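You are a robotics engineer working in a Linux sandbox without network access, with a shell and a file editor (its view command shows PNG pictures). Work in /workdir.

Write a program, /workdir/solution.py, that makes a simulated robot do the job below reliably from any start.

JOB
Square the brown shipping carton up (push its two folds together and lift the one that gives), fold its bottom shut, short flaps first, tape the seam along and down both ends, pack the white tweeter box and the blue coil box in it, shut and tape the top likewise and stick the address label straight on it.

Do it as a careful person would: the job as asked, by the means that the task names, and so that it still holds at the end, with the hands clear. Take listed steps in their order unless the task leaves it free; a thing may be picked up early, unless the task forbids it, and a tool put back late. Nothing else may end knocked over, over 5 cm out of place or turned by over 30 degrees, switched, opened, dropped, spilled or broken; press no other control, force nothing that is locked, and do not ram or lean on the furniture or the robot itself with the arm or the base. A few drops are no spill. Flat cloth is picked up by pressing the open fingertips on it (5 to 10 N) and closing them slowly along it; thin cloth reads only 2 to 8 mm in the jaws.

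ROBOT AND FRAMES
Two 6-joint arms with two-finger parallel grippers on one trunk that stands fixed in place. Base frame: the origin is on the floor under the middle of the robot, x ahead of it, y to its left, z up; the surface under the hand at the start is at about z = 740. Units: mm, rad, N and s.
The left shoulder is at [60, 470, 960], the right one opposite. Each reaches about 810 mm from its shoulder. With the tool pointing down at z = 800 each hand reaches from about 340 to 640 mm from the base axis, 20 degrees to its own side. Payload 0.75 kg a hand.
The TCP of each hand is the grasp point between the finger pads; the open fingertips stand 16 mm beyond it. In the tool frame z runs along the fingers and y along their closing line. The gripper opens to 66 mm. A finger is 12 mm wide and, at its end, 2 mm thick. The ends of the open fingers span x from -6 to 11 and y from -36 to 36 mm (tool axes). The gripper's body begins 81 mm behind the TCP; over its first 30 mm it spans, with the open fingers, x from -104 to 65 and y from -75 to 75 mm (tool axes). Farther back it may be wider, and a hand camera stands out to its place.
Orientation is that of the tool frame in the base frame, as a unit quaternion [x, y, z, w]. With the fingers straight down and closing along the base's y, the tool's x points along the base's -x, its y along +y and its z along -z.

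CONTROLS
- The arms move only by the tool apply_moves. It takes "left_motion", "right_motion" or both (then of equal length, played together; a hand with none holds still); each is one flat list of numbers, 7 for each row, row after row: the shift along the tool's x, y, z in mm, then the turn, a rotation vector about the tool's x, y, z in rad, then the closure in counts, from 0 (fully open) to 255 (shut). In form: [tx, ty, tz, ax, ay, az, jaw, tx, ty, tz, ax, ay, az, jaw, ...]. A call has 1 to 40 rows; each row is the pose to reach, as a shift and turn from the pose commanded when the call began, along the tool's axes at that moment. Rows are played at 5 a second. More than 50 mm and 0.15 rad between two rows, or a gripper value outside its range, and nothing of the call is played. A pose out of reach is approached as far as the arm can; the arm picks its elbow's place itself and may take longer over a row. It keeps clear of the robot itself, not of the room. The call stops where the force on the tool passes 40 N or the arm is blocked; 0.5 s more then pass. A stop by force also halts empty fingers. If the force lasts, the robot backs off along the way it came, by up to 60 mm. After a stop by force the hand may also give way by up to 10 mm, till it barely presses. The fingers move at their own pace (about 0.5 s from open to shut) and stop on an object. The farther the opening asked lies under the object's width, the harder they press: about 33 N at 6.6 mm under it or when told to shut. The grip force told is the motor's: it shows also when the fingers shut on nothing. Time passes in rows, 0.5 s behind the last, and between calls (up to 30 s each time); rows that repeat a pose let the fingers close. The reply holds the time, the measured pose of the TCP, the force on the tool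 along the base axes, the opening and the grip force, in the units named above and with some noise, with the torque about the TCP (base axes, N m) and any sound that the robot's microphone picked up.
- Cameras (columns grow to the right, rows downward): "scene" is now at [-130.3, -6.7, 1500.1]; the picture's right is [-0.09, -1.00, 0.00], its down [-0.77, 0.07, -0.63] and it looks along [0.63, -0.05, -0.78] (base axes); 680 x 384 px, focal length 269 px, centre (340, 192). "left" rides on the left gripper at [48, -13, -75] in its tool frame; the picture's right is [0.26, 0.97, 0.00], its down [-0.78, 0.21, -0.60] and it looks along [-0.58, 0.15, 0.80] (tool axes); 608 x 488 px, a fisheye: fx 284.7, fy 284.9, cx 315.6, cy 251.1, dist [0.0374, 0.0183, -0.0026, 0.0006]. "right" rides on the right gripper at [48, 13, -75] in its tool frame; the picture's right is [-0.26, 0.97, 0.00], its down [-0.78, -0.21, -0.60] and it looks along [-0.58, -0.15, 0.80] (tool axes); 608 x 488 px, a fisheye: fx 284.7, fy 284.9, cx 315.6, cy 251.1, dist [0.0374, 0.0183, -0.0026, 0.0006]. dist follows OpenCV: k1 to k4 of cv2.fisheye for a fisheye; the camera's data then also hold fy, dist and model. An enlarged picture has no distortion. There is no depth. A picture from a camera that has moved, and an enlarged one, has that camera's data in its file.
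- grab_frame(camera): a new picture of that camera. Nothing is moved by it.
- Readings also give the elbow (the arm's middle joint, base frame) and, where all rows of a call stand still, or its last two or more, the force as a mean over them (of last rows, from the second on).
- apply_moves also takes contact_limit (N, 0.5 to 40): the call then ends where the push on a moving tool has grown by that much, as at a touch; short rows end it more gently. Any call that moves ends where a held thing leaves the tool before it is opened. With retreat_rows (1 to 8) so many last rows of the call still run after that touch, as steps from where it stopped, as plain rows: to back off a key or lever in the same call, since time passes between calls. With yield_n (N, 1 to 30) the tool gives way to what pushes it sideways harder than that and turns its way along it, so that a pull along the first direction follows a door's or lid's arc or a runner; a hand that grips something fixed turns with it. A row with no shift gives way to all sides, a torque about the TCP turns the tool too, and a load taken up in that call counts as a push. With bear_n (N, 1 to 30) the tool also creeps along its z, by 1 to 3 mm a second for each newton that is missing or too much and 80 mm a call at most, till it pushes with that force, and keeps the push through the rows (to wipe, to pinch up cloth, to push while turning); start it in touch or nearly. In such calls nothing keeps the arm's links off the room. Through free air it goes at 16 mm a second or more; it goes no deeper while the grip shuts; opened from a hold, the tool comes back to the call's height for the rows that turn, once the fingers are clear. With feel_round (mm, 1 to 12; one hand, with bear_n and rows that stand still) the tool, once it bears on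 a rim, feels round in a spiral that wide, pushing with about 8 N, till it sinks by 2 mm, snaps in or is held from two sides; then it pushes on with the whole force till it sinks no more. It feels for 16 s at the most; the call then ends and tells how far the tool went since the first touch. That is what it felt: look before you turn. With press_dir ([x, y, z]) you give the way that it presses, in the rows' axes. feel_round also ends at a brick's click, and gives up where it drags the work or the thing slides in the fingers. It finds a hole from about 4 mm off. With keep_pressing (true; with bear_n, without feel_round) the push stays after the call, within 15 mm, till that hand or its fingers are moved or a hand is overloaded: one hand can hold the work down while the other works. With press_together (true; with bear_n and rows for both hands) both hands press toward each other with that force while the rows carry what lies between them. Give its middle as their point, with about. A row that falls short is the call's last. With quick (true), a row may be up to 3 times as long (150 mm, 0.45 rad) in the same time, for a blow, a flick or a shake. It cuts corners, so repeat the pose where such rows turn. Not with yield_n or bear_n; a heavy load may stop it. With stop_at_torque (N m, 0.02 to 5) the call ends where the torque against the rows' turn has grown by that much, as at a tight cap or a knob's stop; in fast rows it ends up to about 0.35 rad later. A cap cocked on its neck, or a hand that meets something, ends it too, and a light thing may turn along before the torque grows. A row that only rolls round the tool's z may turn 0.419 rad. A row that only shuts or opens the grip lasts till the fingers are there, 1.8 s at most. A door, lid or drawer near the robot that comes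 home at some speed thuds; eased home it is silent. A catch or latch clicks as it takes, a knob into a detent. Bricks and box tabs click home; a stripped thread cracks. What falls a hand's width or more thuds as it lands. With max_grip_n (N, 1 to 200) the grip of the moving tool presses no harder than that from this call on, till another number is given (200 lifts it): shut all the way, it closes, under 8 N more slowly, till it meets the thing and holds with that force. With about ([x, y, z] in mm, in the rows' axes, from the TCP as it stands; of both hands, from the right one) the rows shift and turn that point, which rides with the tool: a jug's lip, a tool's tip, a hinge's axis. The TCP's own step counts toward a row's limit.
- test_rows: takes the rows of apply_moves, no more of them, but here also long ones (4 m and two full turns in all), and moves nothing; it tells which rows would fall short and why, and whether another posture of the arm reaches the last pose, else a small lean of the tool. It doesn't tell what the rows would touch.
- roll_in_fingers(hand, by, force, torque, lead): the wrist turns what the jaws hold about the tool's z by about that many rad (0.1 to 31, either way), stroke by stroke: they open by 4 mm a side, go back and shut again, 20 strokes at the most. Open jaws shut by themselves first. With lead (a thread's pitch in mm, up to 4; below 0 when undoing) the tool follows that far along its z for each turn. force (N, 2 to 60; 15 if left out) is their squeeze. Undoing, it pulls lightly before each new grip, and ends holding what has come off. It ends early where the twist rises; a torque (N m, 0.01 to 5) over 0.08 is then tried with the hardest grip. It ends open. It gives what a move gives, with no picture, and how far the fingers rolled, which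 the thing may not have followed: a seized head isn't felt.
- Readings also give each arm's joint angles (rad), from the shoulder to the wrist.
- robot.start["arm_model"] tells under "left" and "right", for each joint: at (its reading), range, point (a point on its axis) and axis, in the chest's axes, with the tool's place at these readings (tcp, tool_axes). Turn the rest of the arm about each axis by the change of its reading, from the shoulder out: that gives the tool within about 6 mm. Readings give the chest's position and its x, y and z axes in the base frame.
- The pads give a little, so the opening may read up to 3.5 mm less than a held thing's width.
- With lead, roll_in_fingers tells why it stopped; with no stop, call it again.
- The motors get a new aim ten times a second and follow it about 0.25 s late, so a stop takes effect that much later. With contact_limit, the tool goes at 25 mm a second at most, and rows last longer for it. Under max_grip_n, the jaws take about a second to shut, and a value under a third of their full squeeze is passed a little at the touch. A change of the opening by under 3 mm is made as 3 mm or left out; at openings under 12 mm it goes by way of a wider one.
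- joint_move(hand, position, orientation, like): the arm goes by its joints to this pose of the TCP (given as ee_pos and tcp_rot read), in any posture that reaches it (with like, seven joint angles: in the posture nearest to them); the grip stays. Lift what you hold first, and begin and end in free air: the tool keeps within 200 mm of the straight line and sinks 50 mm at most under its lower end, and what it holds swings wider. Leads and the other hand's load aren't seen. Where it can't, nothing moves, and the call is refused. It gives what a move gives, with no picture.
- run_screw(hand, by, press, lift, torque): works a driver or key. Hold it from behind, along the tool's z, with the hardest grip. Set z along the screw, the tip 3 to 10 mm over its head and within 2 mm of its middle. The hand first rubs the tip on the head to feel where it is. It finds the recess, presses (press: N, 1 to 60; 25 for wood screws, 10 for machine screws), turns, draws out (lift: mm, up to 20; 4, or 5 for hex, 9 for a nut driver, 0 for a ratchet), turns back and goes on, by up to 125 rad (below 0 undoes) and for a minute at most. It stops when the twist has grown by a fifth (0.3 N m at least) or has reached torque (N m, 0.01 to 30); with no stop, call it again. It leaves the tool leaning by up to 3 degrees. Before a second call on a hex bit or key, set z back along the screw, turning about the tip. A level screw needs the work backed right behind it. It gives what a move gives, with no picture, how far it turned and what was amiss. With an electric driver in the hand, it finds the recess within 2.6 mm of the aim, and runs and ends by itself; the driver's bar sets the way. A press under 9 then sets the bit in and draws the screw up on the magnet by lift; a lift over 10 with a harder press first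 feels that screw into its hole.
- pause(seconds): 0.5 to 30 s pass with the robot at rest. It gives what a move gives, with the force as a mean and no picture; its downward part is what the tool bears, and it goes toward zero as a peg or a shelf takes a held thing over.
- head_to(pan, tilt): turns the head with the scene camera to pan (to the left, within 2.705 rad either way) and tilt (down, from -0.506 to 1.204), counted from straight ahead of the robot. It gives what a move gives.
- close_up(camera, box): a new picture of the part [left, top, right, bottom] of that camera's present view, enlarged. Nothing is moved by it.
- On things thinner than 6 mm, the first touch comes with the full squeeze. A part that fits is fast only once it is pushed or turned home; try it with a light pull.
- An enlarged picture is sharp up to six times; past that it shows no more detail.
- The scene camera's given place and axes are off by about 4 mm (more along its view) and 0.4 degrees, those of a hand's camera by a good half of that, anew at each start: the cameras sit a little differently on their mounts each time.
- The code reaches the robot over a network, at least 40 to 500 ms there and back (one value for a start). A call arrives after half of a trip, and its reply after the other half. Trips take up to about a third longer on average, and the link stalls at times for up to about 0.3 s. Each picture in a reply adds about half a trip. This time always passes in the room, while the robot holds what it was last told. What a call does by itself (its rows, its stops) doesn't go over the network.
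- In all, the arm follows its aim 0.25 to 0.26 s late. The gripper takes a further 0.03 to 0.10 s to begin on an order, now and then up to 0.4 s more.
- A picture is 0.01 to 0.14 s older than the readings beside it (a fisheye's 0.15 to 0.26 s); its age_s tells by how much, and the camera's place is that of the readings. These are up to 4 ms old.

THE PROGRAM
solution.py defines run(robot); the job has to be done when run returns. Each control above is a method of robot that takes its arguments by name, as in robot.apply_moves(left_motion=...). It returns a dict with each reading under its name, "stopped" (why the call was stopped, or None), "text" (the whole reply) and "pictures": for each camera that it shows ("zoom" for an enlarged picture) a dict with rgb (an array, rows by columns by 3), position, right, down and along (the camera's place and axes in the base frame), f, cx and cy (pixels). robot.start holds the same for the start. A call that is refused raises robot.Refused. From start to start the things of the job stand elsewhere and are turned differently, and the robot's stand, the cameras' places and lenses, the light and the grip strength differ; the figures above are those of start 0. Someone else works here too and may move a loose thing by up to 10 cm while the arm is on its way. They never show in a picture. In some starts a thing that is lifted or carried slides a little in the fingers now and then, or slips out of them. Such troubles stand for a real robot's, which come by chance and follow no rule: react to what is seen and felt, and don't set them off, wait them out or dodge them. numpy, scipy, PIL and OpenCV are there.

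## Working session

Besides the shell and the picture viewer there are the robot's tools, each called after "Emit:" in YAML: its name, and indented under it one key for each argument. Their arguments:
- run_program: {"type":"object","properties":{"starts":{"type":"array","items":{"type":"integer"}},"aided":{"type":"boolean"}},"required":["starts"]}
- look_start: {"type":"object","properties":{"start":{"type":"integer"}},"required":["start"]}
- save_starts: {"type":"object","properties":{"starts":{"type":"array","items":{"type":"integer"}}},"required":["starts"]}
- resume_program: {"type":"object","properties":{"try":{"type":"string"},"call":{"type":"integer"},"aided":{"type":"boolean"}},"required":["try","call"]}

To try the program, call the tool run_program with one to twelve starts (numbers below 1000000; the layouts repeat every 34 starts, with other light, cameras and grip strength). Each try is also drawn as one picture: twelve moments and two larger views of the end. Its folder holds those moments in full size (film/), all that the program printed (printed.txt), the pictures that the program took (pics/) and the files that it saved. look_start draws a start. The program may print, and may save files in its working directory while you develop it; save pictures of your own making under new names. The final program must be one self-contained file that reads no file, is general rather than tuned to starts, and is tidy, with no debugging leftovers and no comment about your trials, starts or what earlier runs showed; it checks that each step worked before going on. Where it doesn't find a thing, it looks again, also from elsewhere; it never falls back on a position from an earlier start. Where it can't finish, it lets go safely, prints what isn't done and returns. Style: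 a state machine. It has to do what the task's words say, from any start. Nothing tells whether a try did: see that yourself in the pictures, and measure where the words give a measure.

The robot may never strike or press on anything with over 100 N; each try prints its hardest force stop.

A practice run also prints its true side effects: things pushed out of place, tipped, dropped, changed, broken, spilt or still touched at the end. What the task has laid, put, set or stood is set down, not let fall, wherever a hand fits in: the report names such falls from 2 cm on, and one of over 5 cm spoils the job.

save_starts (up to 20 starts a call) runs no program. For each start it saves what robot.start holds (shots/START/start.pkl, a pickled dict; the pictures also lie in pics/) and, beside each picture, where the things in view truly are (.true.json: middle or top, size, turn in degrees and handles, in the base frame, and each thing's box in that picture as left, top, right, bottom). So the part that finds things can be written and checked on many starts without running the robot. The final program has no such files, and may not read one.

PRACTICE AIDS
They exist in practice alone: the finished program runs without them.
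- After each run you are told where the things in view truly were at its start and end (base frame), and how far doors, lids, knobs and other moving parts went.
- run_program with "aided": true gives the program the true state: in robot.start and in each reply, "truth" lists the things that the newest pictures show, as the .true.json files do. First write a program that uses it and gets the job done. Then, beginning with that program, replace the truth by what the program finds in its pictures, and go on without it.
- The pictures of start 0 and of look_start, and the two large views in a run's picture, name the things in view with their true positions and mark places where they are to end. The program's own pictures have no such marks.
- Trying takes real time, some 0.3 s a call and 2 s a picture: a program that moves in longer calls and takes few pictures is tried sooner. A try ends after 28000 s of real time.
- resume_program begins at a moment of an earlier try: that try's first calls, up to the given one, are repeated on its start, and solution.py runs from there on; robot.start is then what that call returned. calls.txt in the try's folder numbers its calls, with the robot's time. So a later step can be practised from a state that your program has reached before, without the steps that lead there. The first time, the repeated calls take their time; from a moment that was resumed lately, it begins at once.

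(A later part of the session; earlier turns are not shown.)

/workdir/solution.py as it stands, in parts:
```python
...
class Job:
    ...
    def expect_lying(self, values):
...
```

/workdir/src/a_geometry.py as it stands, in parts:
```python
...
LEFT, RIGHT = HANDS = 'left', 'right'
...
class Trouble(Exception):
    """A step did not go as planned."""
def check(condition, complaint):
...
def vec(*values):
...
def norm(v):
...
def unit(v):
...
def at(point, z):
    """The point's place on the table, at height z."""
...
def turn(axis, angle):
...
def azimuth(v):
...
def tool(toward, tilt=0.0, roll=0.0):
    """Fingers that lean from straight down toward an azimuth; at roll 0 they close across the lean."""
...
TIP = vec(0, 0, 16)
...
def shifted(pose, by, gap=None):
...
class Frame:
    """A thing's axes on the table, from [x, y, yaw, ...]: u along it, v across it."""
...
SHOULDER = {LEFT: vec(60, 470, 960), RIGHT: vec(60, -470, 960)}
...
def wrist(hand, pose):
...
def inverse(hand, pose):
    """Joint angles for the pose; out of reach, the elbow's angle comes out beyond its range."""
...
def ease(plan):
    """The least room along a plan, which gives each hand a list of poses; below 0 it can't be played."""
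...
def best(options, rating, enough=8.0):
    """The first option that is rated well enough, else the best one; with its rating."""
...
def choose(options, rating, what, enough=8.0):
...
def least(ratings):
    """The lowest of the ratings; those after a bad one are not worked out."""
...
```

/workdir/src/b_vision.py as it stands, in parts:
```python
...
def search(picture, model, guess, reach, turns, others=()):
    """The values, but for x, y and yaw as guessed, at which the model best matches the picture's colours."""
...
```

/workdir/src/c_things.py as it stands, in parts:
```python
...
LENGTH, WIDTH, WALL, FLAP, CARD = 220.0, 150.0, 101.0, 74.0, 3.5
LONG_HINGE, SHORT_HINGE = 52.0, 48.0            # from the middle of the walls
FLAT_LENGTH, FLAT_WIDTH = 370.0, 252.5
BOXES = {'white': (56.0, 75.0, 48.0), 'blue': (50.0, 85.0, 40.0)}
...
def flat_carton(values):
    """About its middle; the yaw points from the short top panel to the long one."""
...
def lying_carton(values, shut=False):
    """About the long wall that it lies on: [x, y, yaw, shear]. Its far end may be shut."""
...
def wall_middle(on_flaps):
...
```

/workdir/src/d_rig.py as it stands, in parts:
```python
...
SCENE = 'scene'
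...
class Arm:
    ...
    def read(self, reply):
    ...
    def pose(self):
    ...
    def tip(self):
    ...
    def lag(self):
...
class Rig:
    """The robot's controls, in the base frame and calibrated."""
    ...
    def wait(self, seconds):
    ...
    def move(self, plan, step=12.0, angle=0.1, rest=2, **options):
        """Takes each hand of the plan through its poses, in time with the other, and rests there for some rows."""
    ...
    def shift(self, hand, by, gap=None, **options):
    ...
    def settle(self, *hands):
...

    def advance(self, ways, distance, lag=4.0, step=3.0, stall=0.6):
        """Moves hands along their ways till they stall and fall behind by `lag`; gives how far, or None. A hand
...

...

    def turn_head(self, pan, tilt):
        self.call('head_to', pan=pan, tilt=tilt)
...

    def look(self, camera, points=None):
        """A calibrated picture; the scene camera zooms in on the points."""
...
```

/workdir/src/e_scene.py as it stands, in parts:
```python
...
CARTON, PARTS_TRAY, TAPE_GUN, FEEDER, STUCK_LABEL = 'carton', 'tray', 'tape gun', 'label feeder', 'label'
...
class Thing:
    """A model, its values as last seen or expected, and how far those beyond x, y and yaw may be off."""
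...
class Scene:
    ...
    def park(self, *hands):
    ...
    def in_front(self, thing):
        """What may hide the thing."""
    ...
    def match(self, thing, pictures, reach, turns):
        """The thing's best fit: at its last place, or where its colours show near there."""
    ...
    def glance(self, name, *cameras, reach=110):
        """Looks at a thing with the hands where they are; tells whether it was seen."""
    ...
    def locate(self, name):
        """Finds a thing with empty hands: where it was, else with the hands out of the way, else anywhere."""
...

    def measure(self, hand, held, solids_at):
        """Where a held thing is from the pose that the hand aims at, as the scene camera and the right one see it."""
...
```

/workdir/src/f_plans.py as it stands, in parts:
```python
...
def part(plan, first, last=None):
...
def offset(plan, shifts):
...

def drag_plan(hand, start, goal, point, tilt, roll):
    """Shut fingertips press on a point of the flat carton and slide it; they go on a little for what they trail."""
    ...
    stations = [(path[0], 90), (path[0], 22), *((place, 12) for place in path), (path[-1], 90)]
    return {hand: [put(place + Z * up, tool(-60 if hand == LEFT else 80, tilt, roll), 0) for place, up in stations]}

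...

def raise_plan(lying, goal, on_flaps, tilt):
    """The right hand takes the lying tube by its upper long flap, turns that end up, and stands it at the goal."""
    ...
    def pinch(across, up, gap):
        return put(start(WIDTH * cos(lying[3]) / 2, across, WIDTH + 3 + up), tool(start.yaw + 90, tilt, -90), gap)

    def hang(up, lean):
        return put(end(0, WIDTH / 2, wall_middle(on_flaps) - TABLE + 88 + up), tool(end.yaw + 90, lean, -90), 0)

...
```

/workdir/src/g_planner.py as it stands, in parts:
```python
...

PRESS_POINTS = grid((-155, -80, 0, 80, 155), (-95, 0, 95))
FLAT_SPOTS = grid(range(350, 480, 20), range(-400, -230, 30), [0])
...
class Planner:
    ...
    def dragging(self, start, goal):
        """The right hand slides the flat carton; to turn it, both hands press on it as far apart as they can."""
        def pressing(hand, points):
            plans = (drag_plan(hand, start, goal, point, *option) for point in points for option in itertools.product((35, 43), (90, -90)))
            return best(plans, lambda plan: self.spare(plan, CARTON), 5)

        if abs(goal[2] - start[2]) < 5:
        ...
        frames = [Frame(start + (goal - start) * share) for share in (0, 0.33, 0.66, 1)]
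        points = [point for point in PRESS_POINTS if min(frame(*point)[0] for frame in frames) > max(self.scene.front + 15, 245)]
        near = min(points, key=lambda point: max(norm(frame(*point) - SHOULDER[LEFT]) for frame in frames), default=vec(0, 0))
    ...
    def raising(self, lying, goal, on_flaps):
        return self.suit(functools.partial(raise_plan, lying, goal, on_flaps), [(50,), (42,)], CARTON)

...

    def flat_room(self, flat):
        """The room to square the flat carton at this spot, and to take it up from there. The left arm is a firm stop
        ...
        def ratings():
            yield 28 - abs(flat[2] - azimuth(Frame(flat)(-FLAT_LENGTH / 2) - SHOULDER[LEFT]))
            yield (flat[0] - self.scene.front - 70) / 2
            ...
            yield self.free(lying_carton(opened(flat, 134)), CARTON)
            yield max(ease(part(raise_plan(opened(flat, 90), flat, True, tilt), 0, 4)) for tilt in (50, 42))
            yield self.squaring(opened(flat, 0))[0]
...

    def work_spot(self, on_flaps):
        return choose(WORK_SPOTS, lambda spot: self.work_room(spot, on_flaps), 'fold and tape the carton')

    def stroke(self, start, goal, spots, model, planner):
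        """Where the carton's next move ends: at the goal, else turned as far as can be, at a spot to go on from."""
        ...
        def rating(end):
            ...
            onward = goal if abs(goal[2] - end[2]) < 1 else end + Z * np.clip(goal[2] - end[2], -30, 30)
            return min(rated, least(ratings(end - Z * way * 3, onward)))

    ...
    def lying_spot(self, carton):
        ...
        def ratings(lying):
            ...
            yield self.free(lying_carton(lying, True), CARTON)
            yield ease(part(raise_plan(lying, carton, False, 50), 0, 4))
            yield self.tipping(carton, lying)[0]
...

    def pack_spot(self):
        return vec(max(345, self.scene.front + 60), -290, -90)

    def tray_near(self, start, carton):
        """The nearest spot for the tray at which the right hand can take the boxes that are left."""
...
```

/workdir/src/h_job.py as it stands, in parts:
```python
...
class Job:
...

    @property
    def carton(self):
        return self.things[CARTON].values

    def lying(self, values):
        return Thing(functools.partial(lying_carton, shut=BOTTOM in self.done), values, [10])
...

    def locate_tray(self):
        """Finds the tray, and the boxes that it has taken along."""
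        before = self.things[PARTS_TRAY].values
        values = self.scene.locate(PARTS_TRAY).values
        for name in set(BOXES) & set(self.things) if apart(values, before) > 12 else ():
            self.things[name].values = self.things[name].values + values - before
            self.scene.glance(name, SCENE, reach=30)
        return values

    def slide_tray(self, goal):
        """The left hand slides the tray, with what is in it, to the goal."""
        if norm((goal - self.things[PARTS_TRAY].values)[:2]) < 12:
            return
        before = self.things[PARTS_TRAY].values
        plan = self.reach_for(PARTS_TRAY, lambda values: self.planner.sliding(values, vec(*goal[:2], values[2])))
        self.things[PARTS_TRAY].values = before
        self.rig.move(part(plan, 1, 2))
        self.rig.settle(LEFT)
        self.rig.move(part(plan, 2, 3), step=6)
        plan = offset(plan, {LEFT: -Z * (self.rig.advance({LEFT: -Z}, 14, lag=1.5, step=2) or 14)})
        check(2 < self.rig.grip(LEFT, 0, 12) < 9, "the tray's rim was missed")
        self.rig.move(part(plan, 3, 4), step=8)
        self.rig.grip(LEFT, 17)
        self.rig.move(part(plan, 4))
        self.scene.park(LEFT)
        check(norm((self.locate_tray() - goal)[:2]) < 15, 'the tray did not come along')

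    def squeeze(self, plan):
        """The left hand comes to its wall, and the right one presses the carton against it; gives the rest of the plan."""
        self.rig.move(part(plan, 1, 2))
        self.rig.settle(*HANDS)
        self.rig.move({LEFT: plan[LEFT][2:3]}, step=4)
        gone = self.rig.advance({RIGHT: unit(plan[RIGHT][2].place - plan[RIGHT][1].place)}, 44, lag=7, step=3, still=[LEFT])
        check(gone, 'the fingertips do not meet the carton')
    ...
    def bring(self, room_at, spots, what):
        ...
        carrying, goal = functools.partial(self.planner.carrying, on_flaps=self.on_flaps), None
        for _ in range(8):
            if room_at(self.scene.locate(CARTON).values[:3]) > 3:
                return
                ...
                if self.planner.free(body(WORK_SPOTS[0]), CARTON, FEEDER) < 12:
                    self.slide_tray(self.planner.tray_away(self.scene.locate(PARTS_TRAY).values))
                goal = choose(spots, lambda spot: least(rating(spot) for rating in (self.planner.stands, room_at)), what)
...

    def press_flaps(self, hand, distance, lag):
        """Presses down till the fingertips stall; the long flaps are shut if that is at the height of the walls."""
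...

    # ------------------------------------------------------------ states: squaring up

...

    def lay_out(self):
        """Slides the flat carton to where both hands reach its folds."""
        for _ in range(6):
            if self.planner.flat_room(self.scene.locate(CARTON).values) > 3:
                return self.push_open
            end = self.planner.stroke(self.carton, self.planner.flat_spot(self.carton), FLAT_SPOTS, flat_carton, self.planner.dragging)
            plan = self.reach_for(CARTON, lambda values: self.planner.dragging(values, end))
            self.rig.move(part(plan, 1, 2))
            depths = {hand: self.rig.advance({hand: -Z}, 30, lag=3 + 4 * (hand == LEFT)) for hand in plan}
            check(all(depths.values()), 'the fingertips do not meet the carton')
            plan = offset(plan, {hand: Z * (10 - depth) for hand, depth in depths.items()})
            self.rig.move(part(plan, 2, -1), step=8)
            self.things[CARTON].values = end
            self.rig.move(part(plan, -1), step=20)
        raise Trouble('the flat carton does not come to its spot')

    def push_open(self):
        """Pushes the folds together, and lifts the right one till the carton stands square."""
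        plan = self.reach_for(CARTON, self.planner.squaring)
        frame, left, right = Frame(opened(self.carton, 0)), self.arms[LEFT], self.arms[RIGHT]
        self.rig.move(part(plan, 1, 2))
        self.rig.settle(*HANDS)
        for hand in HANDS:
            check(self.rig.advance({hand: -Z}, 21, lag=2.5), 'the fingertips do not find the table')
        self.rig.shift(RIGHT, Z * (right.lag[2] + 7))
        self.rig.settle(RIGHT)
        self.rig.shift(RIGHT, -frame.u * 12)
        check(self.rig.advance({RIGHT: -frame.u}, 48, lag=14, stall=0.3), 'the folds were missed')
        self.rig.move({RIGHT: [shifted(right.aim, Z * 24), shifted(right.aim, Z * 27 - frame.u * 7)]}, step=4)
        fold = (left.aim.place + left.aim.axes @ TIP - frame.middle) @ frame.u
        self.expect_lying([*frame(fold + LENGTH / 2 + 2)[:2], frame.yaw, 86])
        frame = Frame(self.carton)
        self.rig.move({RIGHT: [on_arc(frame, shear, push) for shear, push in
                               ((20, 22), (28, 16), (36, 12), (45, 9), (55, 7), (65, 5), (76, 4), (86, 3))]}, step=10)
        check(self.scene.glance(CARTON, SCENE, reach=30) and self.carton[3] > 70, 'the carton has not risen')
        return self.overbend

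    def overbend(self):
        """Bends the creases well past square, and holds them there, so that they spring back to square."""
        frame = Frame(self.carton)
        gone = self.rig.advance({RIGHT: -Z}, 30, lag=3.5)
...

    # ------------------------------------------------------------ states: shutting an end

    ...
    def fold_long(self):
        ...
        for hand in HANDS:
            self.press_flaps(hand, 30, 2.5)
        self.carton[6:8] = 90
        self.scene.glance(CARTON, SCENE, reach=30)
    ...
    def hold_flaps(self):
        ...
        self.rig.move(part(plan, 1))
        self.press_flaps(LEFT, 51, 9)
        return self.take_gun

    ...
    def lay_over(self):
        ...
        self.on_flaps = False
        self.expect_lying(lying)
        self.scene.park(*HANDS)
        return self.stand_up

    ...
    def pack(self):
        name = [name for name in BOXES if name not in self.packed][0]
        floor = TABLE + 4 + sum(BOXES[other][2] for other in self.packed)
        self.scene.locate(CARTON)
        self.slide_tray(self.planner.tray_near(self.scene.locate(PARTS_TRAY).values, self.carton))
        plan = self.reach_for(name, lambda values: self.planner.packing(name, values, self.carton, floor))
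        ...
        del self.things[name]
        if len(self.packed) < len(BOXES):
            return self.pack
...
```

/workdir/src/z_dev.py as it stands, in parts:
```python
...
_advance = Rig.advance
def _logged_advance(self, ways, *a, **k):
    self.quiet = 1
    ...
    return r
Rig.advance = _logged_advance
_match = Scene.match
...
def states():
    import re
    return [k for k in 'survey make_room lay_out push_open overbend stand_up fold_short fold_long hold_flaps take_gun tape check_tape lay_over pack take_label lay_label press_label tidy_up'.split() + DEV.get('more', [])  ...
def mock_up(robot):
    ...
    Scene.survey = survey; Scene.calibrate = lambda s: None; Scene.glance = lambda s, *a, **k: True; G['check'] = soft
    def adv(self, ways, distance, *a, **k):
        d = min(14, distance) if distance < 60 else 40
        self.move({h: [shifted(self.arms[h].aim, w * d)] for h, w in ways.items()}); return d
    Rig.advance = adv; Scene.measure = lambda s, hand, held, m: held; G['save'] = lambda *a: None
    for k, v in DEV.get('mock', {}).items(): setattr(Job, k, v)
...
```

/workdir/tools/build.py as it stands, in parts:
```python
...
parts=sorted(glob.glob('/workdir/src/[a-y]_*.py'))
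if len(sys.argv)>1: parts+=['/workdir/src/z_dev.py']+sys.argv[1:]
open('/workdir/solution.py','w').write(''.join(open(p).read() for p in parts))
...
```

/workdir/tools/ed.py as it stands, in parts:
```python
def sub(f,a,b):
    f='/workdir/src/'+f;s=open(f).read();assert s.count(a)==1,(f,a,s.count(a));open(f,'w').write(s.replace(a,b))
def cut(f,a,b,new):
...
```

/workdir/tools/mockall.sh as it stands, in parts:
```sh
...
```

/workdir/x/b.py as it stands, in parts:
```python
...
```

```bash
cd /workdir/tools; python3 - <<'E'
from ed import *
import re
cut(D,'    def advance','    def turn_head','''    def advance(self, hand, way, distance, lag=4.0, step=3.0, stall=0.6, against=None):
        """Moves a hand along the way till it stalls, missing that share of each step, and has fallen behind by `lag`;
        gives how far, or None. What a hand that it presses against gives way counts too."""
        def behind():
            return ((self.arms[against].lag if against else 0) - self.arms[hand].lag) @ way

        free = behind() + 3
        for gone in np.arange(step, distance + step, step):
            before = behind()
            self.shift(hand, way * step, rest=1)
            if behind() - before < stall * step:
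                free = behind()
            if behind() - free > lag:
                return gone
        return None

''')
cut(J,'    def locate_tray','    def squeeze','''    def locate_tray(self):
        """Finds the tray, and the boxes that it has taken along."""
        before = self.things[PARTS_TRAY].values
        values = self.scene.locate(PARTS_TRAY).values
        for name in self.unpacked:
            self.things[name].values = self.things[name].values + values - before
            self.scene.glance(name, SCENE, reach=30)
        return values

    def slide_tray(self, goal):
        """The left hand slides the tray, with what is in it, to the goal."""
        start = self.things[PARTS_TRAY].values
        if norm((goal - start)[:2]) < 12:
            return
        plan = self.reach_for(PARTS_TRAY, lambda values: self.planner.sliding(values, vec(*goal[:2], values[2])))
        self.rig.move(part(plan, 1, 2))
        self.rig.settle(LEFT)
        self.rig.move(part(plan, 2, 3), step=6)
        plan = offset(plan, {LEFT: -Z * (self.rig.advance(LEFT, -Z, 14, lag=1.5, step=2) or 14)})
        check(2 < self.rig.grip(LEFT, 0, 12) < 9, "the tray's rim was missed")
        self.rig.move(part(plan, 3, 4), step=8)
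        self.rig.grip(LEFT, 17)
        self.rig.move(part(plan, 4))
        self.things[PARTS_TRAY].values = vec(*goal[:2], start[2])
        for name in self.unpacked:
            self.things[name].values = self.things[name].values + at(goal - start, 0)
        self.scene.park(LEFT)
        check(norm((self.locate_tray() - goal)[:2]) < 15, 'the tray did not come along')

''')
sub(J,"self.rig.advance({RIGHT: unit(plan[RIGHT][2].place - plan[RIGHT][1].place)}, 44, lag=7, step=3, still=[LEFT])","self.rig.advance(RIGHT, unit(plan[RIGHT][2].place - plan[RIGHT][1].place), 44, lag=7, against=LEFT)")
sub(J,'''    def lying(self''','''    @property
    def unpacked(self):
        return [name for name in BOXES if name not in self.packed]

    def lying(self''')
f='/workdir/src/'+J; s=open(f).read()
s=s.replace('self.scene.locate(PARTS_TRAY).values))','self.locate_tray()))').replace('self.planner.tray_near(self.scene.locate(PARTS_TRAY).values,','self.planner.tray_near(self.locate_tray(),')
s=re.sub(r'advance\(\{(\w+): ([^}]+)\}, ',r'advance(\1, \2, ',s)
open(f,'w').write(s)
sub(J,'''        for _ in range(8):
            if room_at(self.scene.locate(CARTON).values[:3]) > 3:''','''        for strokes in range(9):
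            if room_at(self.scene.locate(CARTON).values[:3]) > 3 - strokes / 3:''')
cut(J,'    def press_flaps','    # ------------------------------------------------------------ states: squaring','''    def check_shut(self, hand):
        """The long flaps are shut if the fingertips that press on them are at the height of the walls."""
        height = self.arms[hand].tip[2] - wall_middle(self.on_flaps) - LONG_HINGE
        check(-8 < height < 10, 'the long flaps do not lie shut')

''')
cut(J,'    def lay_out','    # ------------------------------------------------------------ states: shutting','''    def lay_out(self):
        """Slides the flat carton to where both hands reach its folds."""
        for strokes in range(9):
            if self.planner.flat_room(self.scene.locate(CARTON).values) > 3 - strokes / 3:
                return self.push_open
            end = self.planner.stroke(self.carton, self.planner.flat_spot(self.carton), FLAT_SPOTS, flat_carton, self.planner.dragging)
            plan = self.reach_for(CARTON, lambda values: self.planner.dragging(values, end))
            self.rig.move(part(plan, 1, 2))
            depths = {hand: self.rig.advance(hand, -Z, 36, lag=8 if hand == LEFT else 5.5) for hand in plan}
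            check(all(depths.values()), 'the fingertips do not meet the carton')
            plan = offset(plan, {hand: Z * (10 - depth) for hand, depth in depths.items()})
            self.rig.move(part(plan, 2, -1), step=8)
            self.things[CARTON].values = end
            self.rig.move(part(plan, -1), step=20)
        raise Trouble('the flat carton does not come to its spot')

    def flank(self, plan):
        """Takes the hands down beside the folds, the left one to the table."""
        self.rig.move(part(plan, 1, 2))
        self.rig.settle(*HANDS)
        check(self.rig.advance(LEFT, -Z, 21, lag=2.5), 'the left fingertips do not find the table')

    def push_open(self):
        """Pushes the folds together, and lifts the right one as it gives."""
        self.flank(self.reach_for(CARTON, lambda values: self.planner.squaring(opened(values, 0))))
        frame, left, right = Frame(opened(self.carton, 0)), self.arms[LEFT], self.arms[RIGHT]
        check(self.rig.advance(RIGHT, -Z, 21, lag=2.5), 'the right fingertip does not find the table')
        self.rig.shift(RIGHT, Z * (right.lag[2] + 7))
        self.rig.settle(RIGHT)
        self.rig.shift(RIGHT, -frame.u * 12)
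        check(self.rig.advance(RIGHT, -frame.u, 48, lag=14, stall=0.3), 'the folds were missed')
        self.rig.move({RIGHT: [shifted(right.aim, Z * 24), shifted(right.aim, Z * 27 - frame.u * 7)]}, step=4)
        fold = (left.aim.place + left.aim.axes @ TIP - frame.middle) @ frame.u
        self.things[CARTON] = self.lying([*frame(fold + LENGTH / 2 + 2)[:2], frame.yaw, 12])
        return self.raise_fold

    def take_fold(self):
        """Takes up the carton again where it has sprung back part of the way."""
        self.flank(self.reach_for(CARTON, self.planner.squaring))
        return self.raise_fold

    def raise_fold(self):
        frame = Frame(self.carton)
        arc = ((20, 22), (28, 16), (36, 12), (45, 9), (55, 7), (65, 5), (76, 4), (86, 3))
        self.rig.move({RIGHT: [on_arc(frame, shear, push) for shear, push in arc if shear >= min(self.carton[3], 86)]}, step=10)
        self.carton[3] = 86
        check(self.scene.glance(CARTON, SCENE, reach=30) and self.carton[3] > 70, 'the carton has not risen')
        return self.overbend

    def overbend(self):
        """Bends the creases well past square, and holds them there, so that they spring back to square."""
        frame = Frame(self.carton)
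        check(self.rig.advance(RIGHT, -Z, 30, step=2), 'the finger does not meet the carton')
        start = self.arms[RIGHT].aim.place - on_arc(frame, self.carton[3], 0).place
        self.rig.shift(LEFT, Z * 8 - frame.u * 10)
        self.scene.park(LEFT)
        self.rig.move({RIGHT: [shifted(on_arc(frame, shear, 0), start) for shear in (*range(90, 131, 5), 132)]}, step=10)
        self.rig.wait(90)
        self.rig.move({RIGHT: [on_arc(frame, shear, 3) for shear in (128, 120, 110, 100, 95)] + [on_arc(frame, 90, -5, 70)]}, step=10)
        self.carton[3] = 90
        check(self.scene.glance(CARTON, SCENE) and abs(self.carton[3] - 90) < 6, 'the carton is not square')
        self.done.add(SQUARE)
        return self.stand_up

    def find_carton(self):
        """Looks how the carton has come to rest, and goes on from there."""
        self.scene.park(*HANDS)
        place = self.carton[:3]
        if SQUARE not in self.done:
            cases = [(Thing(flat_carton, place), self.lay_out), *((self.lying([*place, shear]), self.take_fold) for shear in (30, 55, 85))]
        elif BOTTOM not in self.done:
            cases = [(self.lying([*place, 90]), self.stand_up), (self.standing(place, 0, True), self.fold_short)]
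        else:
            cases = [(self.lying([*place, 90]), self.stand_up), (self.standing(place, 90, True), self.lay_over),
                     (self.standing(place, 0, False), self.pack)]
        state = cases[self.scene.tell(CARTON, [thing for thing, _ in cases])][1]
        self.on_flaps = BOTTOM not in self.done or state == self.lay_over
        return state

    def stand_up(self):
        """Takes the lying carton by its upper long flap, and stands it with that end up."""
        goal = self.planner.work_spot(True) if self.on_flaps else self.planner.pack_spot()
        plan = self.reach_for(CARTON, lambda values: self.planner.raising(values, goal, self.on_flaps))
        self.rig.move(part(plan, 1, 2))
        self.rig.settle(RIGHT)
        self.rig.move(part(plan, 2, 3))
        self.rig.move(part(plan, 3, 4), step=5, rest=5, max_grip_n=200)
        check(0.8 < self.arms[RIGHT].gap < 12, 'the flap was missed')
        self.rig.move(part(plan, 4, 7), step=10, angle=0.07)
        self.rig.advance(RIGHT, -Z, 70, step=4)
        self.things[CARTON] = self.standing(goal, 0, self.on_flaps)
        self.rig.grip(RIGHT, 30)
        self.rig.shift(RIGHT, Z * 75)
        self.scene.park(RIGHT)
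        check(self.scene.glance(CARTON, SCENE), 'the carton does not stand')
        return self.fold_short if self.on_flaps else self.pack

''')
sub(J,'''            self.press_flaps(hand, 30, 2.5)
''','''            self.rig.advance(hand, -Z, 30, lag=2.5)
            self.check_shut(hand)
''')
sub(J,'''        self.rig.advance(LEFT, -Z, 36)
        self.rig.shift(RIGHT, Z * 90 + frame.u * 30)
        self.press_flaps(LEFT, 30, 1.5)
''','''        self.rig.advance(LEFT, -Z, 36, lag=6)
        self.rig.shift(RIGHT, Z * 90 + frame.u * 30)
        self.check_shut(LEFT)
''')
sub(J,'''        self.press_flaps(LEFT, 51, 9)
''','''        self.rig.advance(LEFT, -Z, 51, lag=9)
        self.check_shut(LEFT)
''')
sub(J,'''        self.expect_lying(lying)
        self.scene.park(*HANDS)
''','''        self.things[CARTON] = self.lying(lying)
        self.scene.park(*HANDS)
        check(self.scene.glance(CARTON, SCENE), 'the carton does not lie on its side')
''')
sub(J,"name = [name for name in BOXES if name not in self.packed][0]","name = self.unpacked[0]")
sub(J,'''        if len(self.packed) < len(BOXES):''','''        if self.unpacked:''')
sub(J,'''        self.rig.settle(RIGHT)
        self.rig.move(part(plan, 1, 2), step=6)
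''','''        self.rig.move({RIGHT: [shifted(plan[RIGHT][1], Z * 32)]})
        self.rig.settle(RIGHT)
        self.rig.move(part(plan, 1, 2), step=6)
''')
sub(E,'''    def measure(self''','''    def tell(self, name, things):
        """Which of these is the way that a thing stands, near its last place; gives its number."""
        picture, self.things[name] = self.rig.look(SCENE), things[0]
        for thing in things:
            thing.values = search(picture, thing.model, thing.values, 200, range(-48, 49, 8), self.in_front(things[0]))
        picture, ratings = self.rig.look(SCENE, np.vstack([thing.corners for thing in things])), []
        for thing in things:
            self.things[name] = thing
            found = self.match(thing, [picture], 30, range(-8, 9, 4))
            thing.values = found.values
            ratings.append(found.share ** 3 * found.count if found.share > 0.55 else 0)
        self.things[name] = things[np.argmax(ratings)]
        check(max(ratings), f'the {name} cannot be found')
        return np.argmax(ratings)

    def measure(self''')
sub('z_dev.py',"push_open overbend","push_open take_fold raise_fold find_carton overbend")
cut('z_dev.py','def _logged_advance','Rig.advance = _logged','''def _logged_advance(self, hand, *a, **k):
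    self.quiet = 1
    try: r = _advance(self, hand, *a, **k)
    finally: self.quiet = 0
    log('  adv', self.calls, r, *['%s %s lag %s F%s' % (h[0], F(self.arms[h].pose.place + self.arms[h].pose.axes @ TIP), F(self.arms[h].lag), F(self.last.get(h + '_ft_force', 0))) for h in (hand, k.get('against')) if h])
    return r
''')
cut('z_dev.py','    def adv(self','    Rig.advance = adv','''    def adv(self, hand, way, distance, *a, **k):
        d = 22 if k.get('against') else min(14, distance) if distance < 60 else 40
        self.shift(hand, way * d); return d
''')
E
cd ..; grep -n "expect_\|press_flaps\|advance({" src/*.py; grep -n "def search" -A32 src/b_vision.py; python3 tools/build.py x/b.py; tools/mockall.sh 1 2 5 12 25 2>&1 | tail -12 | cut -c1-400
```

```text
229:def search(picture, model, guess, reach, turns, others=()):
230-    """The values, but for x, y and yaw as guessed, at which the model best matches the picture's colours."""
231-    eye, points = picture['position'], np.vstack([corners(s) for s in model(guess) if s.colour])
232-    middle = at(guess, points[:, 2].mean())
233-    size = np.linalg.norm(points - middle, axis=1).max() * 1.3
234-    cell = np.clip(size / 40, 2.5, 6)
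235-    half, extra = int(size / cell) + 6, int(reach / cell)
236-    names = sorted({s.colour for s in model(guess) if s.colour})
237-
238-    def drawing(solids, half):
239-        """The solids as seen on the plane: the number of each cell's colour, 255 for any other."""
240-        drawn = np.zeros((2 * half + 1,) * 2, np.uint8)
241-        for solid in sorted(solids, key=lambda s: -norm(s.place - eye)):
242-            d = corners(solid) - eye
243-            if d[:, 2].max() < -20:
244-                cells = ((eye + d * ((middle[2] - eye[2]) / d[:, 2:]) - middle)[:, 1::-1] / cell + half) * 16
245-                cv2.fillConvexPoly(drawn, cv2.convexHull(cells.astype(np.int32)),
246-                                   names.index(solid.colour) + 1 if solid.colour in names else 255, shift=4)
247-        return drawn
248-
249-    covered = drawing([s for s in others if corners(s)[:, 2].max() > points[:, 2].min() + 8], half + extra) > 0
250-    maps = [np.where(covered, np.float32(0.4), from_above(picture, name, middle, half + extra, cell)) for name in names]
251-    best = (-np.inf, None)
252-    for yaw in guess[2] + np.array(turns, float):
253-        drawn, score = drawing(model([*guess[:2], yaw, *guess[3:]]), half), 0
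254-        for k, values in enumerate(maps):
255-            own = (drawn == k + 1).astype(np.float32)
256-            ring = cv2.dilate(own, np.ones((9, 9))) * (drawn != k + 1) * (drawn != 255)
257-            score = score + cv2.matchTemplate(values, own / max(own.sum(), 1) - ring / max(ring.sum(), 1), cv2.TM_CCORR)
258-        i, j = np.unravel_index(np.argmax(score), score.shape)
259-        if score[i, j] > best[0]:
260-            best = score[i, j], vec(guess[0] + (i - extra) * cell, guess[1] + (j - extra) * cell, yaw, *guess[3:])
261-    return best[1]
  File "/workdir/solution.py", line 2072, in run     if os.path.exists('log.txt'): os.remove('log.txt')                                   ~~~~~~~~~^^^^^^^^^^^ FileNotFoundError: [Errno 2] No such file ok1(366) ok5(360) lay_out: there is no room to move the carton
tidy_up 31 | mock 12 calls 44 rows 524 pics 1  ok25(346) 
```

```bash
cd /workdir/tools; sed -i "s/if os.path.exists('log.txt'): os.remove('log.txt')/open('log.txt', 'w')/" ../src/z_dev.py; cat > ../scratch/t32.py <<'E'
import sys; sys.path.insert(0,'/workdir/tools')
from lib import *
eff=float(sys.argv[1]); rng=np.random.default_rng(0)
for n in ([int(a) for a in sys.argv[2:]] or range(34)):
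    t=time.time(); sc,P=scene_of(n); c=sc.things[CARTON]; out=[F(c.values)]
    try:
        for k in range(9):
            if P.flat_room(c.values)>3-k/3: break
            goal=P.flat_spot(c.values)
            end=P.stroke(c.values,goal,FLAT_SPOTS,flat_carton,P.dragging)
            two=abs(end[2]-c.values[2])>=5
            c.values=c.values+(end-c.values)*(eff if two else 1)+(rng.normal(size=3)*vec(5,5,2) if eff<1 else 0); out.append(F(c.values))
        else: out.append('LOOP')
    except Trouble as e: out.append(str(e)+' goal '+F(goal))
    print(n,'%.0fs'%(time.time()-t),' > '.join(out),flush=True)
E
(python3 ../scratch/t32.py 1 $(seq 0 16) > /tmp/a.txt & python3 ../scratch/t32.py 1 $(seq 17 33) > /tmp/b.txt; wait); cat /tmp/a.txt /tmp/b.txt
```

```text
0 6s 413,-362,-74 > 350,-340,-78 > 330,-340,-88
1 17s 454,-299,16 > 410,-250,16 > 350,-280,-50 > 350,-250,-80 > 370,-280,-80
2 1s 488,-363,-83 > 430,-300,-80
3 3s 437,-357,-69 > 390,-310,-70 > 410,-280,-80
4 1s 373,-439,-65 > there is no room to square the carton goal 410,-300,-80
5 4s 515,-287,-53 > 470,-280,-53 > 470,-280,-72
6 2s 431,-354,-93 > 390,-280,-90 > 390,-280,-80
7 4s 436,-371,-58 > 430,-310,-60 > 430,-300,-80
8 3s 491,-390,-77 > 450,-320,-80
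9 3s 465,-291,-87 > 430,-310,-80
10 5s 402,-334,-114 > 410,-340,-88 > 330,-340,-88
11 4s 416,-413,-98 > 390,-280,-98 > 390,-280,-80
12 16s 385,-294,85 > 350,-280,55 > 350,-250,15 > there is no room to move the carton goal 330,-340,-88
13 2s 369,-296,-97 > 330,-340,-88
14 8s 401,-388,-94 > 410,-340,-94 > 390,-280,-88 > 330,-340,-88
15 15s 401,-361,-127 > 370,-340,-127 > 410,-340,-88 > 330,-340,-88
16 6s 457,-310,-79 > 410,-340,-88 > 330,-340,-88
17 4s 446,-356,-84 > 330,-340,-88
18 5s 423,-439,-74 > 350,-340,-78 > 330,-340,-88
19 8s 508,-414,-101 > 370,-280,-100 > 370,-280,-80
20 8s 392,-388,-105 > 410,-340,-105 > 410,-340,-88 > 330,-340,-88
21 6s 403,-364,-66 > 350,-310,-68 > 330,-340,-88
22 6s 455,-307,-70 > 350,-310,-80 > 390,-300,-80
23 2s 386,-380,-80 > 370,-280,-80
24 4s 511,-353,-103 > 410,-280,-100 > 410,-280,-80
25 2s 420,-430,-90 > 330,-340,-90
26 10s 367,-429,-111 > 410,-340,-108 > 410,-340,-88 > 330,-340,-88
27 2s 405,-320,-73 > 330,-320,-88
28 1s 384,-365,-93 > 410,-300,-80
29 9s 451,-366,-96 > 410,-340,-96 > 410,-340,-88 > 330,-340,-88
30 2s 411,-393,-91 > 330,-340,-88
31 3s 515,-372,-76 > 370,-280,-80
32 5s 421,-320,-82 > 390,-310,-88 > 330,-340,-88
33 2s 460,-382,-92 > 330,-340,-88
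```

```bash
cd /workdir/tools; cat > ../scratch/t33.py <<'E'
import sys; sys.path.insert(0,'/workdir/tools')
from lib import *
sc,P=scene_of(int(sys.argv[1])); print({k:F(t.values) for k,t in sc.things.items()},sc.front,sc.left,sc.back)
for yaw in (-88,-78,-68):
  print('yaw',yaw)
  for y in (-380,-340,-300):
    row=[]
    for x in (340,380,420,460):
        f=vec(x,y,yaw)
        r={'skew':28-abs(f[2]-azimuth(Frame(f)(-FLAT_LENGTH/2)-SHOULDER[LEFT])),'fr':P.free(flat_carton(f),CARTON),'f134':P.free(lying_carton(opened(f,134)),CARTON)}
        rp=max((raise_plan(opened(f,90),f,True,t)[RIGHT][:4] for t in (50,42)),key=lambda p:ease({RIGHT:p})); r['raise'+why(RIGHT,rp)[3:]]=ease({RIGHT:rp})
        s,plan=P.squaring(opened(f,0)); h=min(plan,key=lambda h:P.spare({h:plan[h]},CARTON)); r['sq'+h[0]+(why(h,plan[h])[3:] if ease({h:plan[h]})<s+.01 else 'obs')]=s
        k=min(r,key=r.get); row.append('%3.0f %-16s'%(r[k],k))
    print(y,*row)
E
python3 ../scratch/t33.py 17;python3 ../scratch/t33.py 16
```

```text
{'carton': '446,-356,-84', 'tray': '335,105,-98', 'white': '341,150,-100', 'blue': '329,60,-96', 'tape gun': '338,-680,5', 'label feeder': '499,25,0'} 205.0 185.0 590.8295062092651
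yaw -88
-380  -7 raise rad@1       -6 raise rad@0      -16 sql q3lo@1       -59 sql q3lo@1      
-340   6 skew               3 skew               1 skew              -2 skew            
-300   5 skew               2 skew              -1 skew              -4 skew            
yaw -78
-380 -23 raise rad@0      -23 raise rad@0      -18 raise rad@0      -38 sql q3lo@1      
-340 -10 raise rad@0      -10 raise rad@0       -6 raise rad@0      -14 sqrobs          
-300  -6 f134               3 f134              -2 f134             -14 sqrobs          
yaw -68
-380 -40 raise rad@0      -39 raise rad@0      -30 raise rad@0      -30 sql q3lo@1      
-340 -27 raise rad@0      -27 raise rad@0      -21 raise rad@0      -29 sqrobs          
-300 -14 raise rad@0      -14 raise rad@0       -9 sqrobs           -29 sqrobs          
{'carton': '457,-310,-79', 'tray': '334,110,-74', 'white': '322,154,-76', 'blue': '346,67,-72', 'tape gun': '353,-650,-14', 'label feeder': '494,20,-20'} 205.0 190.0 615.6571035359954
yaw -88
-380  -7 raise rad@1       -6 raise rad@0      -16 sql q3lo@1       -59 sql q3lo@1      
-340   6 skew               3 skew               1 skew              -2 skew            
-300   5 f134              -0 f134              -2 f134              -4 skew            
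yaw -78
-380 -23 raise rad@0      -23 raise rad@0      -18 raise rad@0      -38 sql q3lo@1      
-340 -10 raise rad@0      -10 raise rad@0       -6 raise rad@0       -3 fr              
-300  -6 f134               2 f134              -2 f134              -7 f134            
yaw -68
-380 -40 raise rad@0      -39 raise rad@0      -30 raise rad@0      -30 sql q3lo@1      
-340 -27 raise rad@0      -27 raise rad@0      -21 raise rad@0      -17 sqrobs          
-300 -14 raise rad@0      -14 raise rad@0       -9 raise rad@0      -17 sqrobs          
```

```bash
cd /workdir/tools; python3 - <<'E'
from ed import *
sub(P,'def raise_plan(lying, goal, on_flaps, tilt):','def raise_plan(lying, goal, on_flaps, swing, tilt):')
sub(P,"tool(start.yaw + 90, tilt, -90), gap)","tool(start.yaw + 90, tilt, -90) @ turn(Y, swing), gap)")
sub(P,"tool(end.yaw + 90, lean, -90), 0)","tool(end.yaw + 90, lean, -90) @ turn(Y, swing), 0)")
sub(G,"on_flaps), [(50,), (42,)], CARTON)","on_flaps), FLAP_PINCHES, CARTON)")
sub(G,"PRESS_POINTS = ","FLAP_PINCHES = [(0, 50), (12, 50), (24, 50), (24, 42)]\nPRESS_POINTS = ")
sub(G,"yield max(ease(part(raise_plan(opened(flat, 90), flat, True, tilt), 0, 4)) for tilt in (50, 42))","yield self.pinch_room(opened(flat, 90))")
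sub(G,"yield ease(part(raise_plan(lying, carton, False, 50), 0, 4))","yield self.pinch_room(lying)")
sub(G,"    def flat_room",'''    def pinch_room(self, lying):
        return best(FLAP_PINCHES, lambda pinch: ease(part(raise_plan(lying, lying, True, *pinch), 0, 4)))[0]

    def flat_room''')
sub(G,"yield 28 - abs(flat[2]","yield 31 - abs(flat[2]")
E
cat > ../scratch/t34.py <<'E'
import sys; sys.path.insert(0,'/workdir/tools')
from lib import *
for sw in (-12,0,12): p=raise_plan(vec(380,-260,-75,90),vec(345,-185,-92),True,sw,50)[RIGHT]; print(sw,F(wrist(RIGHT,p[1])),why(RIGHT,p))
sc,P=scene_of(12); print({k:F(t.values) for k,t in sc.things.items()},sc.front,sc.left,sc.back)
for a,b in (((350,-250,15),(350,-250,-15)),((350,-250,-12),(350,-250,-45)),((350,-280,-12),(350,-280,-45)),((350,-250,-42),(350,-250,-75))):
    a,b=vec(*a),vec(*b); r,plan=P.dragging(a,b)
    print(a,b,'%.0f'%r,[round(P.free(flat_carton(a+(b-a)*s),CARTON)*2) for s in (1,.75,.5,.25)],{h:(F(p[2].place),F(p[-2].place),why(h,p),round(P.spare({h:p},CARTON))) for h,p in plan.items()})
E
python3 ../scratch/t34.py
```

```text
-12 37,88,69 -27 rad@0
0 22,130,72 -14 rad@0
12 14,174,69   0 rad@0
{'carton': '385,-294,85', 'tray': '328,110,90', 'white': '329,65,88', 'blue': '328,155,92', 'tape gun': '286,-729,19', 'label feeder': '465,41,7'} 205.0 185.0 590.0
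[ 350. -250.   15.] [ 350. -250.  -15.] -8 [25, 25, 25, 25] {'left': ('244,-171,765', '301,-125,765', ' -8 plat@1', -8)}
[ 350. -250.  -12.] [ 350. -250.  -45.] 5 [20, 17, 14, 23] {'left': ('287,-132,765', '365,-119,765', '  6 plat@0', 5), 'right': ('480,-384,765', '382,-438,765', ' 16 q6hi@0', 16)}
[ 350. -280.  -12.] [ 350. -280.  -45.] 5 [20, 15, 18, 21] {'left': ('286,-161,764', '364,-147,764', '  5 plat@1', 5), 'right': ('480,-414,765', '382,-468,765', ' 19 q6hi@0', 9)}
[ 350. -250.  -42.] [ 350. -250.  -75.] -4 [25, 25, 25, 25] {'left': ('294,-68,765', '406,-70,765', ' -4 plat@1', -4)}
```

```bash
cd /workdir/tools; python3 - <<'E'
from ed import *
sub(P,'def drag_plan(hand, start, goal, point, tilt, roll):','def drag_plan(hand, start, goal, point, toward, tilt, roll):')
sub(P,'tool(-60 if hand == LEFT else 80, tilt, roll)','tool(toward, tilt, roll)')
sub(G,'''        def pressing(hand, points):
            plans = (drag_plan(hand, start, goal, point, *option) for point in points for option in itertools.product((35, 43), (90, -90)))
''','''        def pressing(hand, points):
            options = itertools.product(points, (-60, -85) if hand == LEFT else (80,), (35, 43), (90, -90))
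            plans = (drag_plan(hand, start, goal, *option) for option in options)
''')
sub(G,"max(self.scene.front + 15, 245)","max(self.scene.front + 15, 255)")
sub(G,"return min(rated, least(ratings(end - Z * way * 3, onward)))","return min(rated, max(least(ratings(end - Z * way * 3, onward)), 0.1))")
sub(G,"(24, 50), (24, 42)]","(24, 50), (33, 45)]")
E
(python3 ../scratch/t32.py 1 $(seq 0 16) > /tmp/a.txt & python3 ../scratch/t32.py 1 $(seq 17 33) > /tmp/b.txt; wait); cat /tmp/a.txt /tmp/b.txt
```

```text
0 3s 413,-362,-74 > 370,-340,-74 > 370,-340,-80
1 29s 454,-299,16 > 450,-250,16 > 350,-310,-72 > 370,-320,-80
2 3s 488,-363,-83 > 430,-320,-83
3 1s 437,-357,-69 > 410,-340,-72
4 2s 373,-439,-65 > there is no room to square the carton goal 410,-340,-72
5 0s 515,-287,-53 > 470,-280,-64
6 5s 431,-354,-93 > 410,-310,-90 > 410,-320,-80
7 4s 436,-371,-58 > 410,-310,-62 > 410,-320,-72
8 7s 491,-390,-77 > 430,-310,-77
9 2s 465,-291,-87 > 390,-300,-80
10 1s 402,-334,-114 > 390,-340,-88
11 9s 416,-413,-98 > 410,-340,-98 > 410,-340,-80
12 27s 385,-294,85 > 350,-280,55 > 350,-250,15 > 350,-250,-20 > 370,-250,-60 > 370,-320,-80
13 1s 369,-296,-97 > 330,-340,-88
14 5s 401,-388,-94 > 350,-340,-90
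15 8s 401,-361,-127 > 350,-340,-127 > 370,-340,-88
16 2s 457,-310,-79 > 410,-310,-72 > 410,-340,-72
17 3s 446,-356,-84 > 390,-340,-84
18 7s 423,-439,-74 > 350,-340,-78 > 350,-340,-88
19 10s 508,-414,-101 > 410,-340,-100 > 410,-340,-80
20 6s 392,-388,-105 > 370,-340,-105 > 370,-340,-88
21 5s 403,-364,-66 > 370,-340,-70 > 370,-340,-80
22 0s 455,-307,-70 > 430,-320,-70
23 2s 386,-380,-80 > 390,-340,-80
24 13s 511,-353,-103 > 470,-280,-102 > 470,-280,-80 > 450,-280,-72
25 5s 420,-430,-90 > 330,-360,-90
26 5s 367,-429,-111 > 370,-340,-108 > 370,-340,-88
27 3s 405,-320,-73 > 330,-320,-88
28 2s 384,-365,-93 > 390,-310,-88
29 6s 451,-366,-96 > 390,-340,-96 > 370,-310,-88
30 5s 411,-393,-91 > 350,-340,-90
31 4s 515,-372,-76 > 410,-320,-72
32 7s 421,-320,-82 > 370,-310,-88 > 330,-340,-88
33 5s 460,-382,-92 > 350,-340,-88
```

```bash
cd /workdir/tools; python3 ../scratch/t33.py 4 2>&1 | head -1; cat > ../scratch/t35.py <<'E'
import sys; sys.path.insert(0,'/workdir/tools')
from lib import *
print({k:F(v) for k,v in LAY[4][0].items()})
import json
for t in json.load(open('/workdir/shots/4/pics/000_scene.true.json')):
    if 'carton' not in t['name']: print(t['name'],t.get('centre',t.get('top')),t.get('size'),t.get('yaw'))
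E
python3 ../scratch/t35.py; python3 -c "
import cv2
im=cv2.imread('/workdir/shots/4/pics/000_scene.png'); cv2.imwrite('/workdir/scratch/m.png',cv2.resize(im[20:220,200:560],None,fx=3,fy=3,interpolation=cv2.INTER_CUBIC))"
```

```text
{'carton': '373,-439,-65', 'tray': '313,-1,79', 'white': '304,-45,77', 'blue': '322,43,81', 'tape gun': '254,-748,5', 'label feeder': '461,-99,10'} 205.0 80.0 590.0
{'carton': '373,-439,-65', 'tray': '313,-37,79', 'white': '304,-81,77', 'blue': '322,7,81', 'tape gun': '254,-748,5', 'label feeder': '461,-99,10'}Traceback (most recent call last):
  File "/workdir/tools/../scratch/t35.py", line 6, in <module>
    if 'carton' not in t['name']: print(t['name'],t.get('centre',t.get('top')),t.get('size'),t.get('yaw'))
                       ~^^^^^^^^
TypeError: string indices must be integers, not 'str'
```

View /workdir/scratch/m.png

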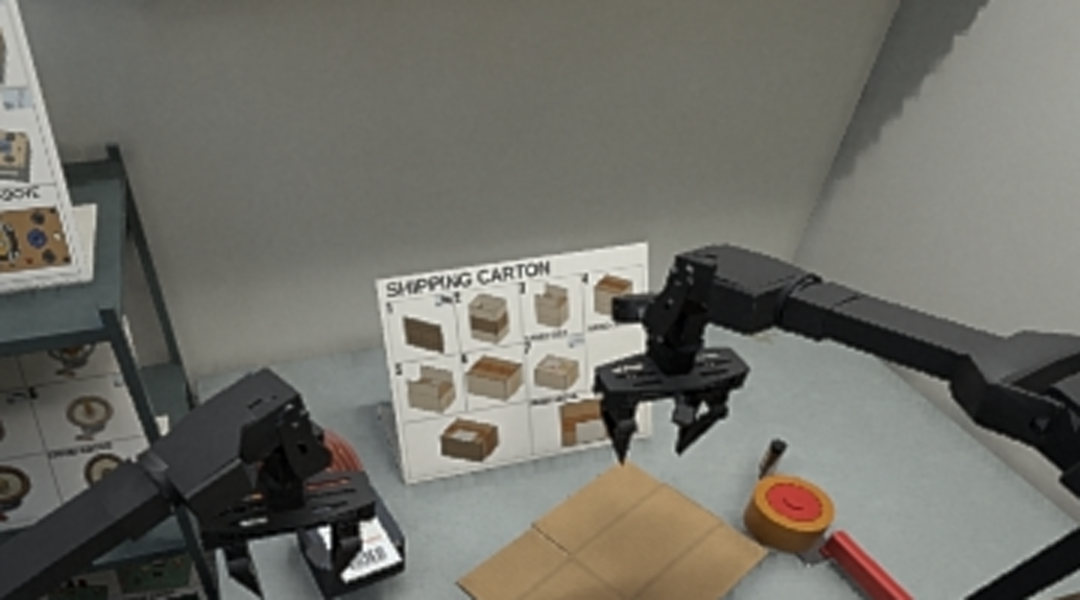

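```bash
cd /workdir; python3 tools/build.py x/b.py; tools/mockall.sh 2>&1 | tail -12 | cut -c1-600; cat > x/a.py <<'E'
DEV.update(resume='102_start1/m250', state='find_carton', stop=['take_gun'], tries=2)
E
python3 tools/build.py x/a.py
```

```text
tidy_up 51 | mock 0 calls 63 rows 710 pics 1  ok1(361) stand_up: the carton is out of reach
tidy_up 43 | mock 3 calls 55 rows 569 pics 1  lay_out: there is no room to square the carton
tidy_up 17 | mock 4 calls 28 rows 300 pics 1  stand_up: the carton is out of reach
tidy_up 47 | mock 5 calls 59 rows 677 pics 1  ok2(353) stand_up: the carton is out of reach
tidy_up 51 | mock 7 calls 63 rows 651 pics 1  ok6(350) ok8(327) ok9(347) stand_up: the carton is out of reach
tidy_up 53 | mock 11 calls 65 rows 732 pics 1  ok10(344) ok13(353) ok12(375) ok15(363) ok14(337) stand_up: the carton is out of reach
tidy_up 53 | mock 16 calls 65 rows 648 pics 1  ok17(342) stand_up: the carton is out of reach
tidy_up 53 | mock 19 calls 65 rows 720 pics 1  ok18(354) stand_up: the carton is out of reach
tidy_up 51 | mock 21 calls 63 rows 728 pics 1  stand_up: the carton is out of reach
tidy_up 43 | mock 22 calls 55 rows 594 pics 1  stand_up: the carton is out of reach
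tidy_up 43 | mock 23 calls 55 rows 615 pics 1  ok20(342) ok25(348) ok24(377) ok26(351) ok27(343) ok28(342) ok29(353) stand_up: the carton is out of reach
tidy_up 43 | mock 31 calls 55 rows 627 pics 1  ok30(324) ok33(325) ok32(343) 
```

```bash
cd /workdir/tools; cat > ../scratch/t34.py <<'E'
import sys; sys.path.insert(0,'/workdir/tools')
from lib import *
for n,f in ((0,(370,-340,-80)),(22,(430,-320,-70)),(5,(470,-280,-64))):
  sc,P=scene_of(n); goal=P.work_spot(True); print(n,goal)
  for pin in FLAP_PINCHES:
    p=raise_plan(opened(vec(*f),90),goal,True,*pin); print(pin,why(RIGHT,p[RIGHT]),'%.0f %.0f'%(ease(p),P.spare(p,CARTON)),[F(np.degrees(inverse(RIGHT,x))[3:]) for x in p[RIGHT][2:7]])
E
python3 ../scratch/t34.py
```

```text
0 [ 360. -160.  -92.]
(0, 50)  -8 rad@0 -8 -8 ['-79,44,36', '-71,47,27', '-28,56,-29', '5,109,-49', '3,97,-50']
(12, 50) -16 q3lo@4 -16 -16 ['-68,57,33', '-64,60,27', '-35,69,-21', '-4,127,-50', '-6,110,-48']
(24, 50) -59 q3lo@4 -59 -59 ['-60,67,31', '-58,71,26', '-39,81,-16', '-25,153,-66', '-16,128,-52']
(33, 45) -82 q3lo@4 -82 -82 ['-52,74,22', '-51,77,19', '-39,90,-17', '-67,163,-105', '-33,146,-66']
22 [ 360. -160.  -92.]
(0, 50) -16 rad@0 -16 -16 ['-105,24,38', '-88,24,20', '-20,48,-47', '5,109,-49', '3,97,-50']
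(12, 50) -16 q3lo@5 -16 -16 ['-85,41,28', '-78,43,19', '-33,60,-33', '-4,127,-50', '-6,110,-48']
(24, 50) -59 q3lo@4 -59 -59 ['-75,55,26', '-71,57,20', '-40,72,-25', '-25,153,-66', '-16,128,-52']
(33, 45) -82 q3lo@4 -82 -82 ['-64,63,16', '-62,66,12', '-41,83,-26', '-67,163,-105', '-33,146,-66']
5 [ 372. -160.  -92.]
(0, 50)  -6 rad@0 -6 -6 ['-124,17,47', '-103,15,26', '-15,46,-56', '5,111,-50', '3,99,-51']
(12, 50) -36 q3lo@4 -36 -36 ['-94,33,27', '-85,33,17', '-30,56,-41', '-5,137,-52', '-6,113,-49']
(24, 50) -74 q3lo@4 -74 -74 ['-82,48,22', '-77,50,16', '-40,68,-31', '-34,160,-76', '-19,137,-57']
(33, 45) -98 q3lo@5 -98 -98 ['-70,58,12', '-67,59,7', '-42,79,-31', '-91,164,-131', '-41,152,-76']
```

```bash
cd /workdir/tools; python3 - <<'E'
from ed import *
sub(J,"goal = self.planner.work_spot(True) if self.on_flaps else self.planner.pack_spot()","goal = self.planner.standing_spot(self.carton, self.on_flaps)")
cut(G,"    def work_spot","    def stroke",'''    def standing_spot(self, lying, on_flaps):
        """Where the lying carton is stood: at the next work's spot, or as near to that as the hand carries it."""
        wanted = vec(max(345, self.scene.front + 60), -290, -90)
        if on_flaps:
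            wanted = choose(WORK_SPOTS, lambda spot: self.work_room(spot, True), 'fold and tape the carton')
        spots = [wanted] + nearest(grid(range(325, 400, 20), range(-290, -170, 20), [-90]), wanted)
        return choose(spots, lambda spot: least((self.stands(spot), self.raising(lying, spot, on_flaps)[0])), 'stand the carton up', 3)

''')
cut(G,"    def pack_spot","    def tray_near","")
E
cd ..; python3 tools/build.py x/b.py; tools/mockall.sh 0 3 5 7 11 16 19 21 22 23 31 2>&1 | tail -12 | cut -c1-600; python3 tools/build.py x/a.py
```

```text
ok3(355) ok0(349) ok7(354) ok5(366) ok11(353) ok16(366) ok19(359) ok21(355) ok22(346) ok23(336) ok31(359) 
```

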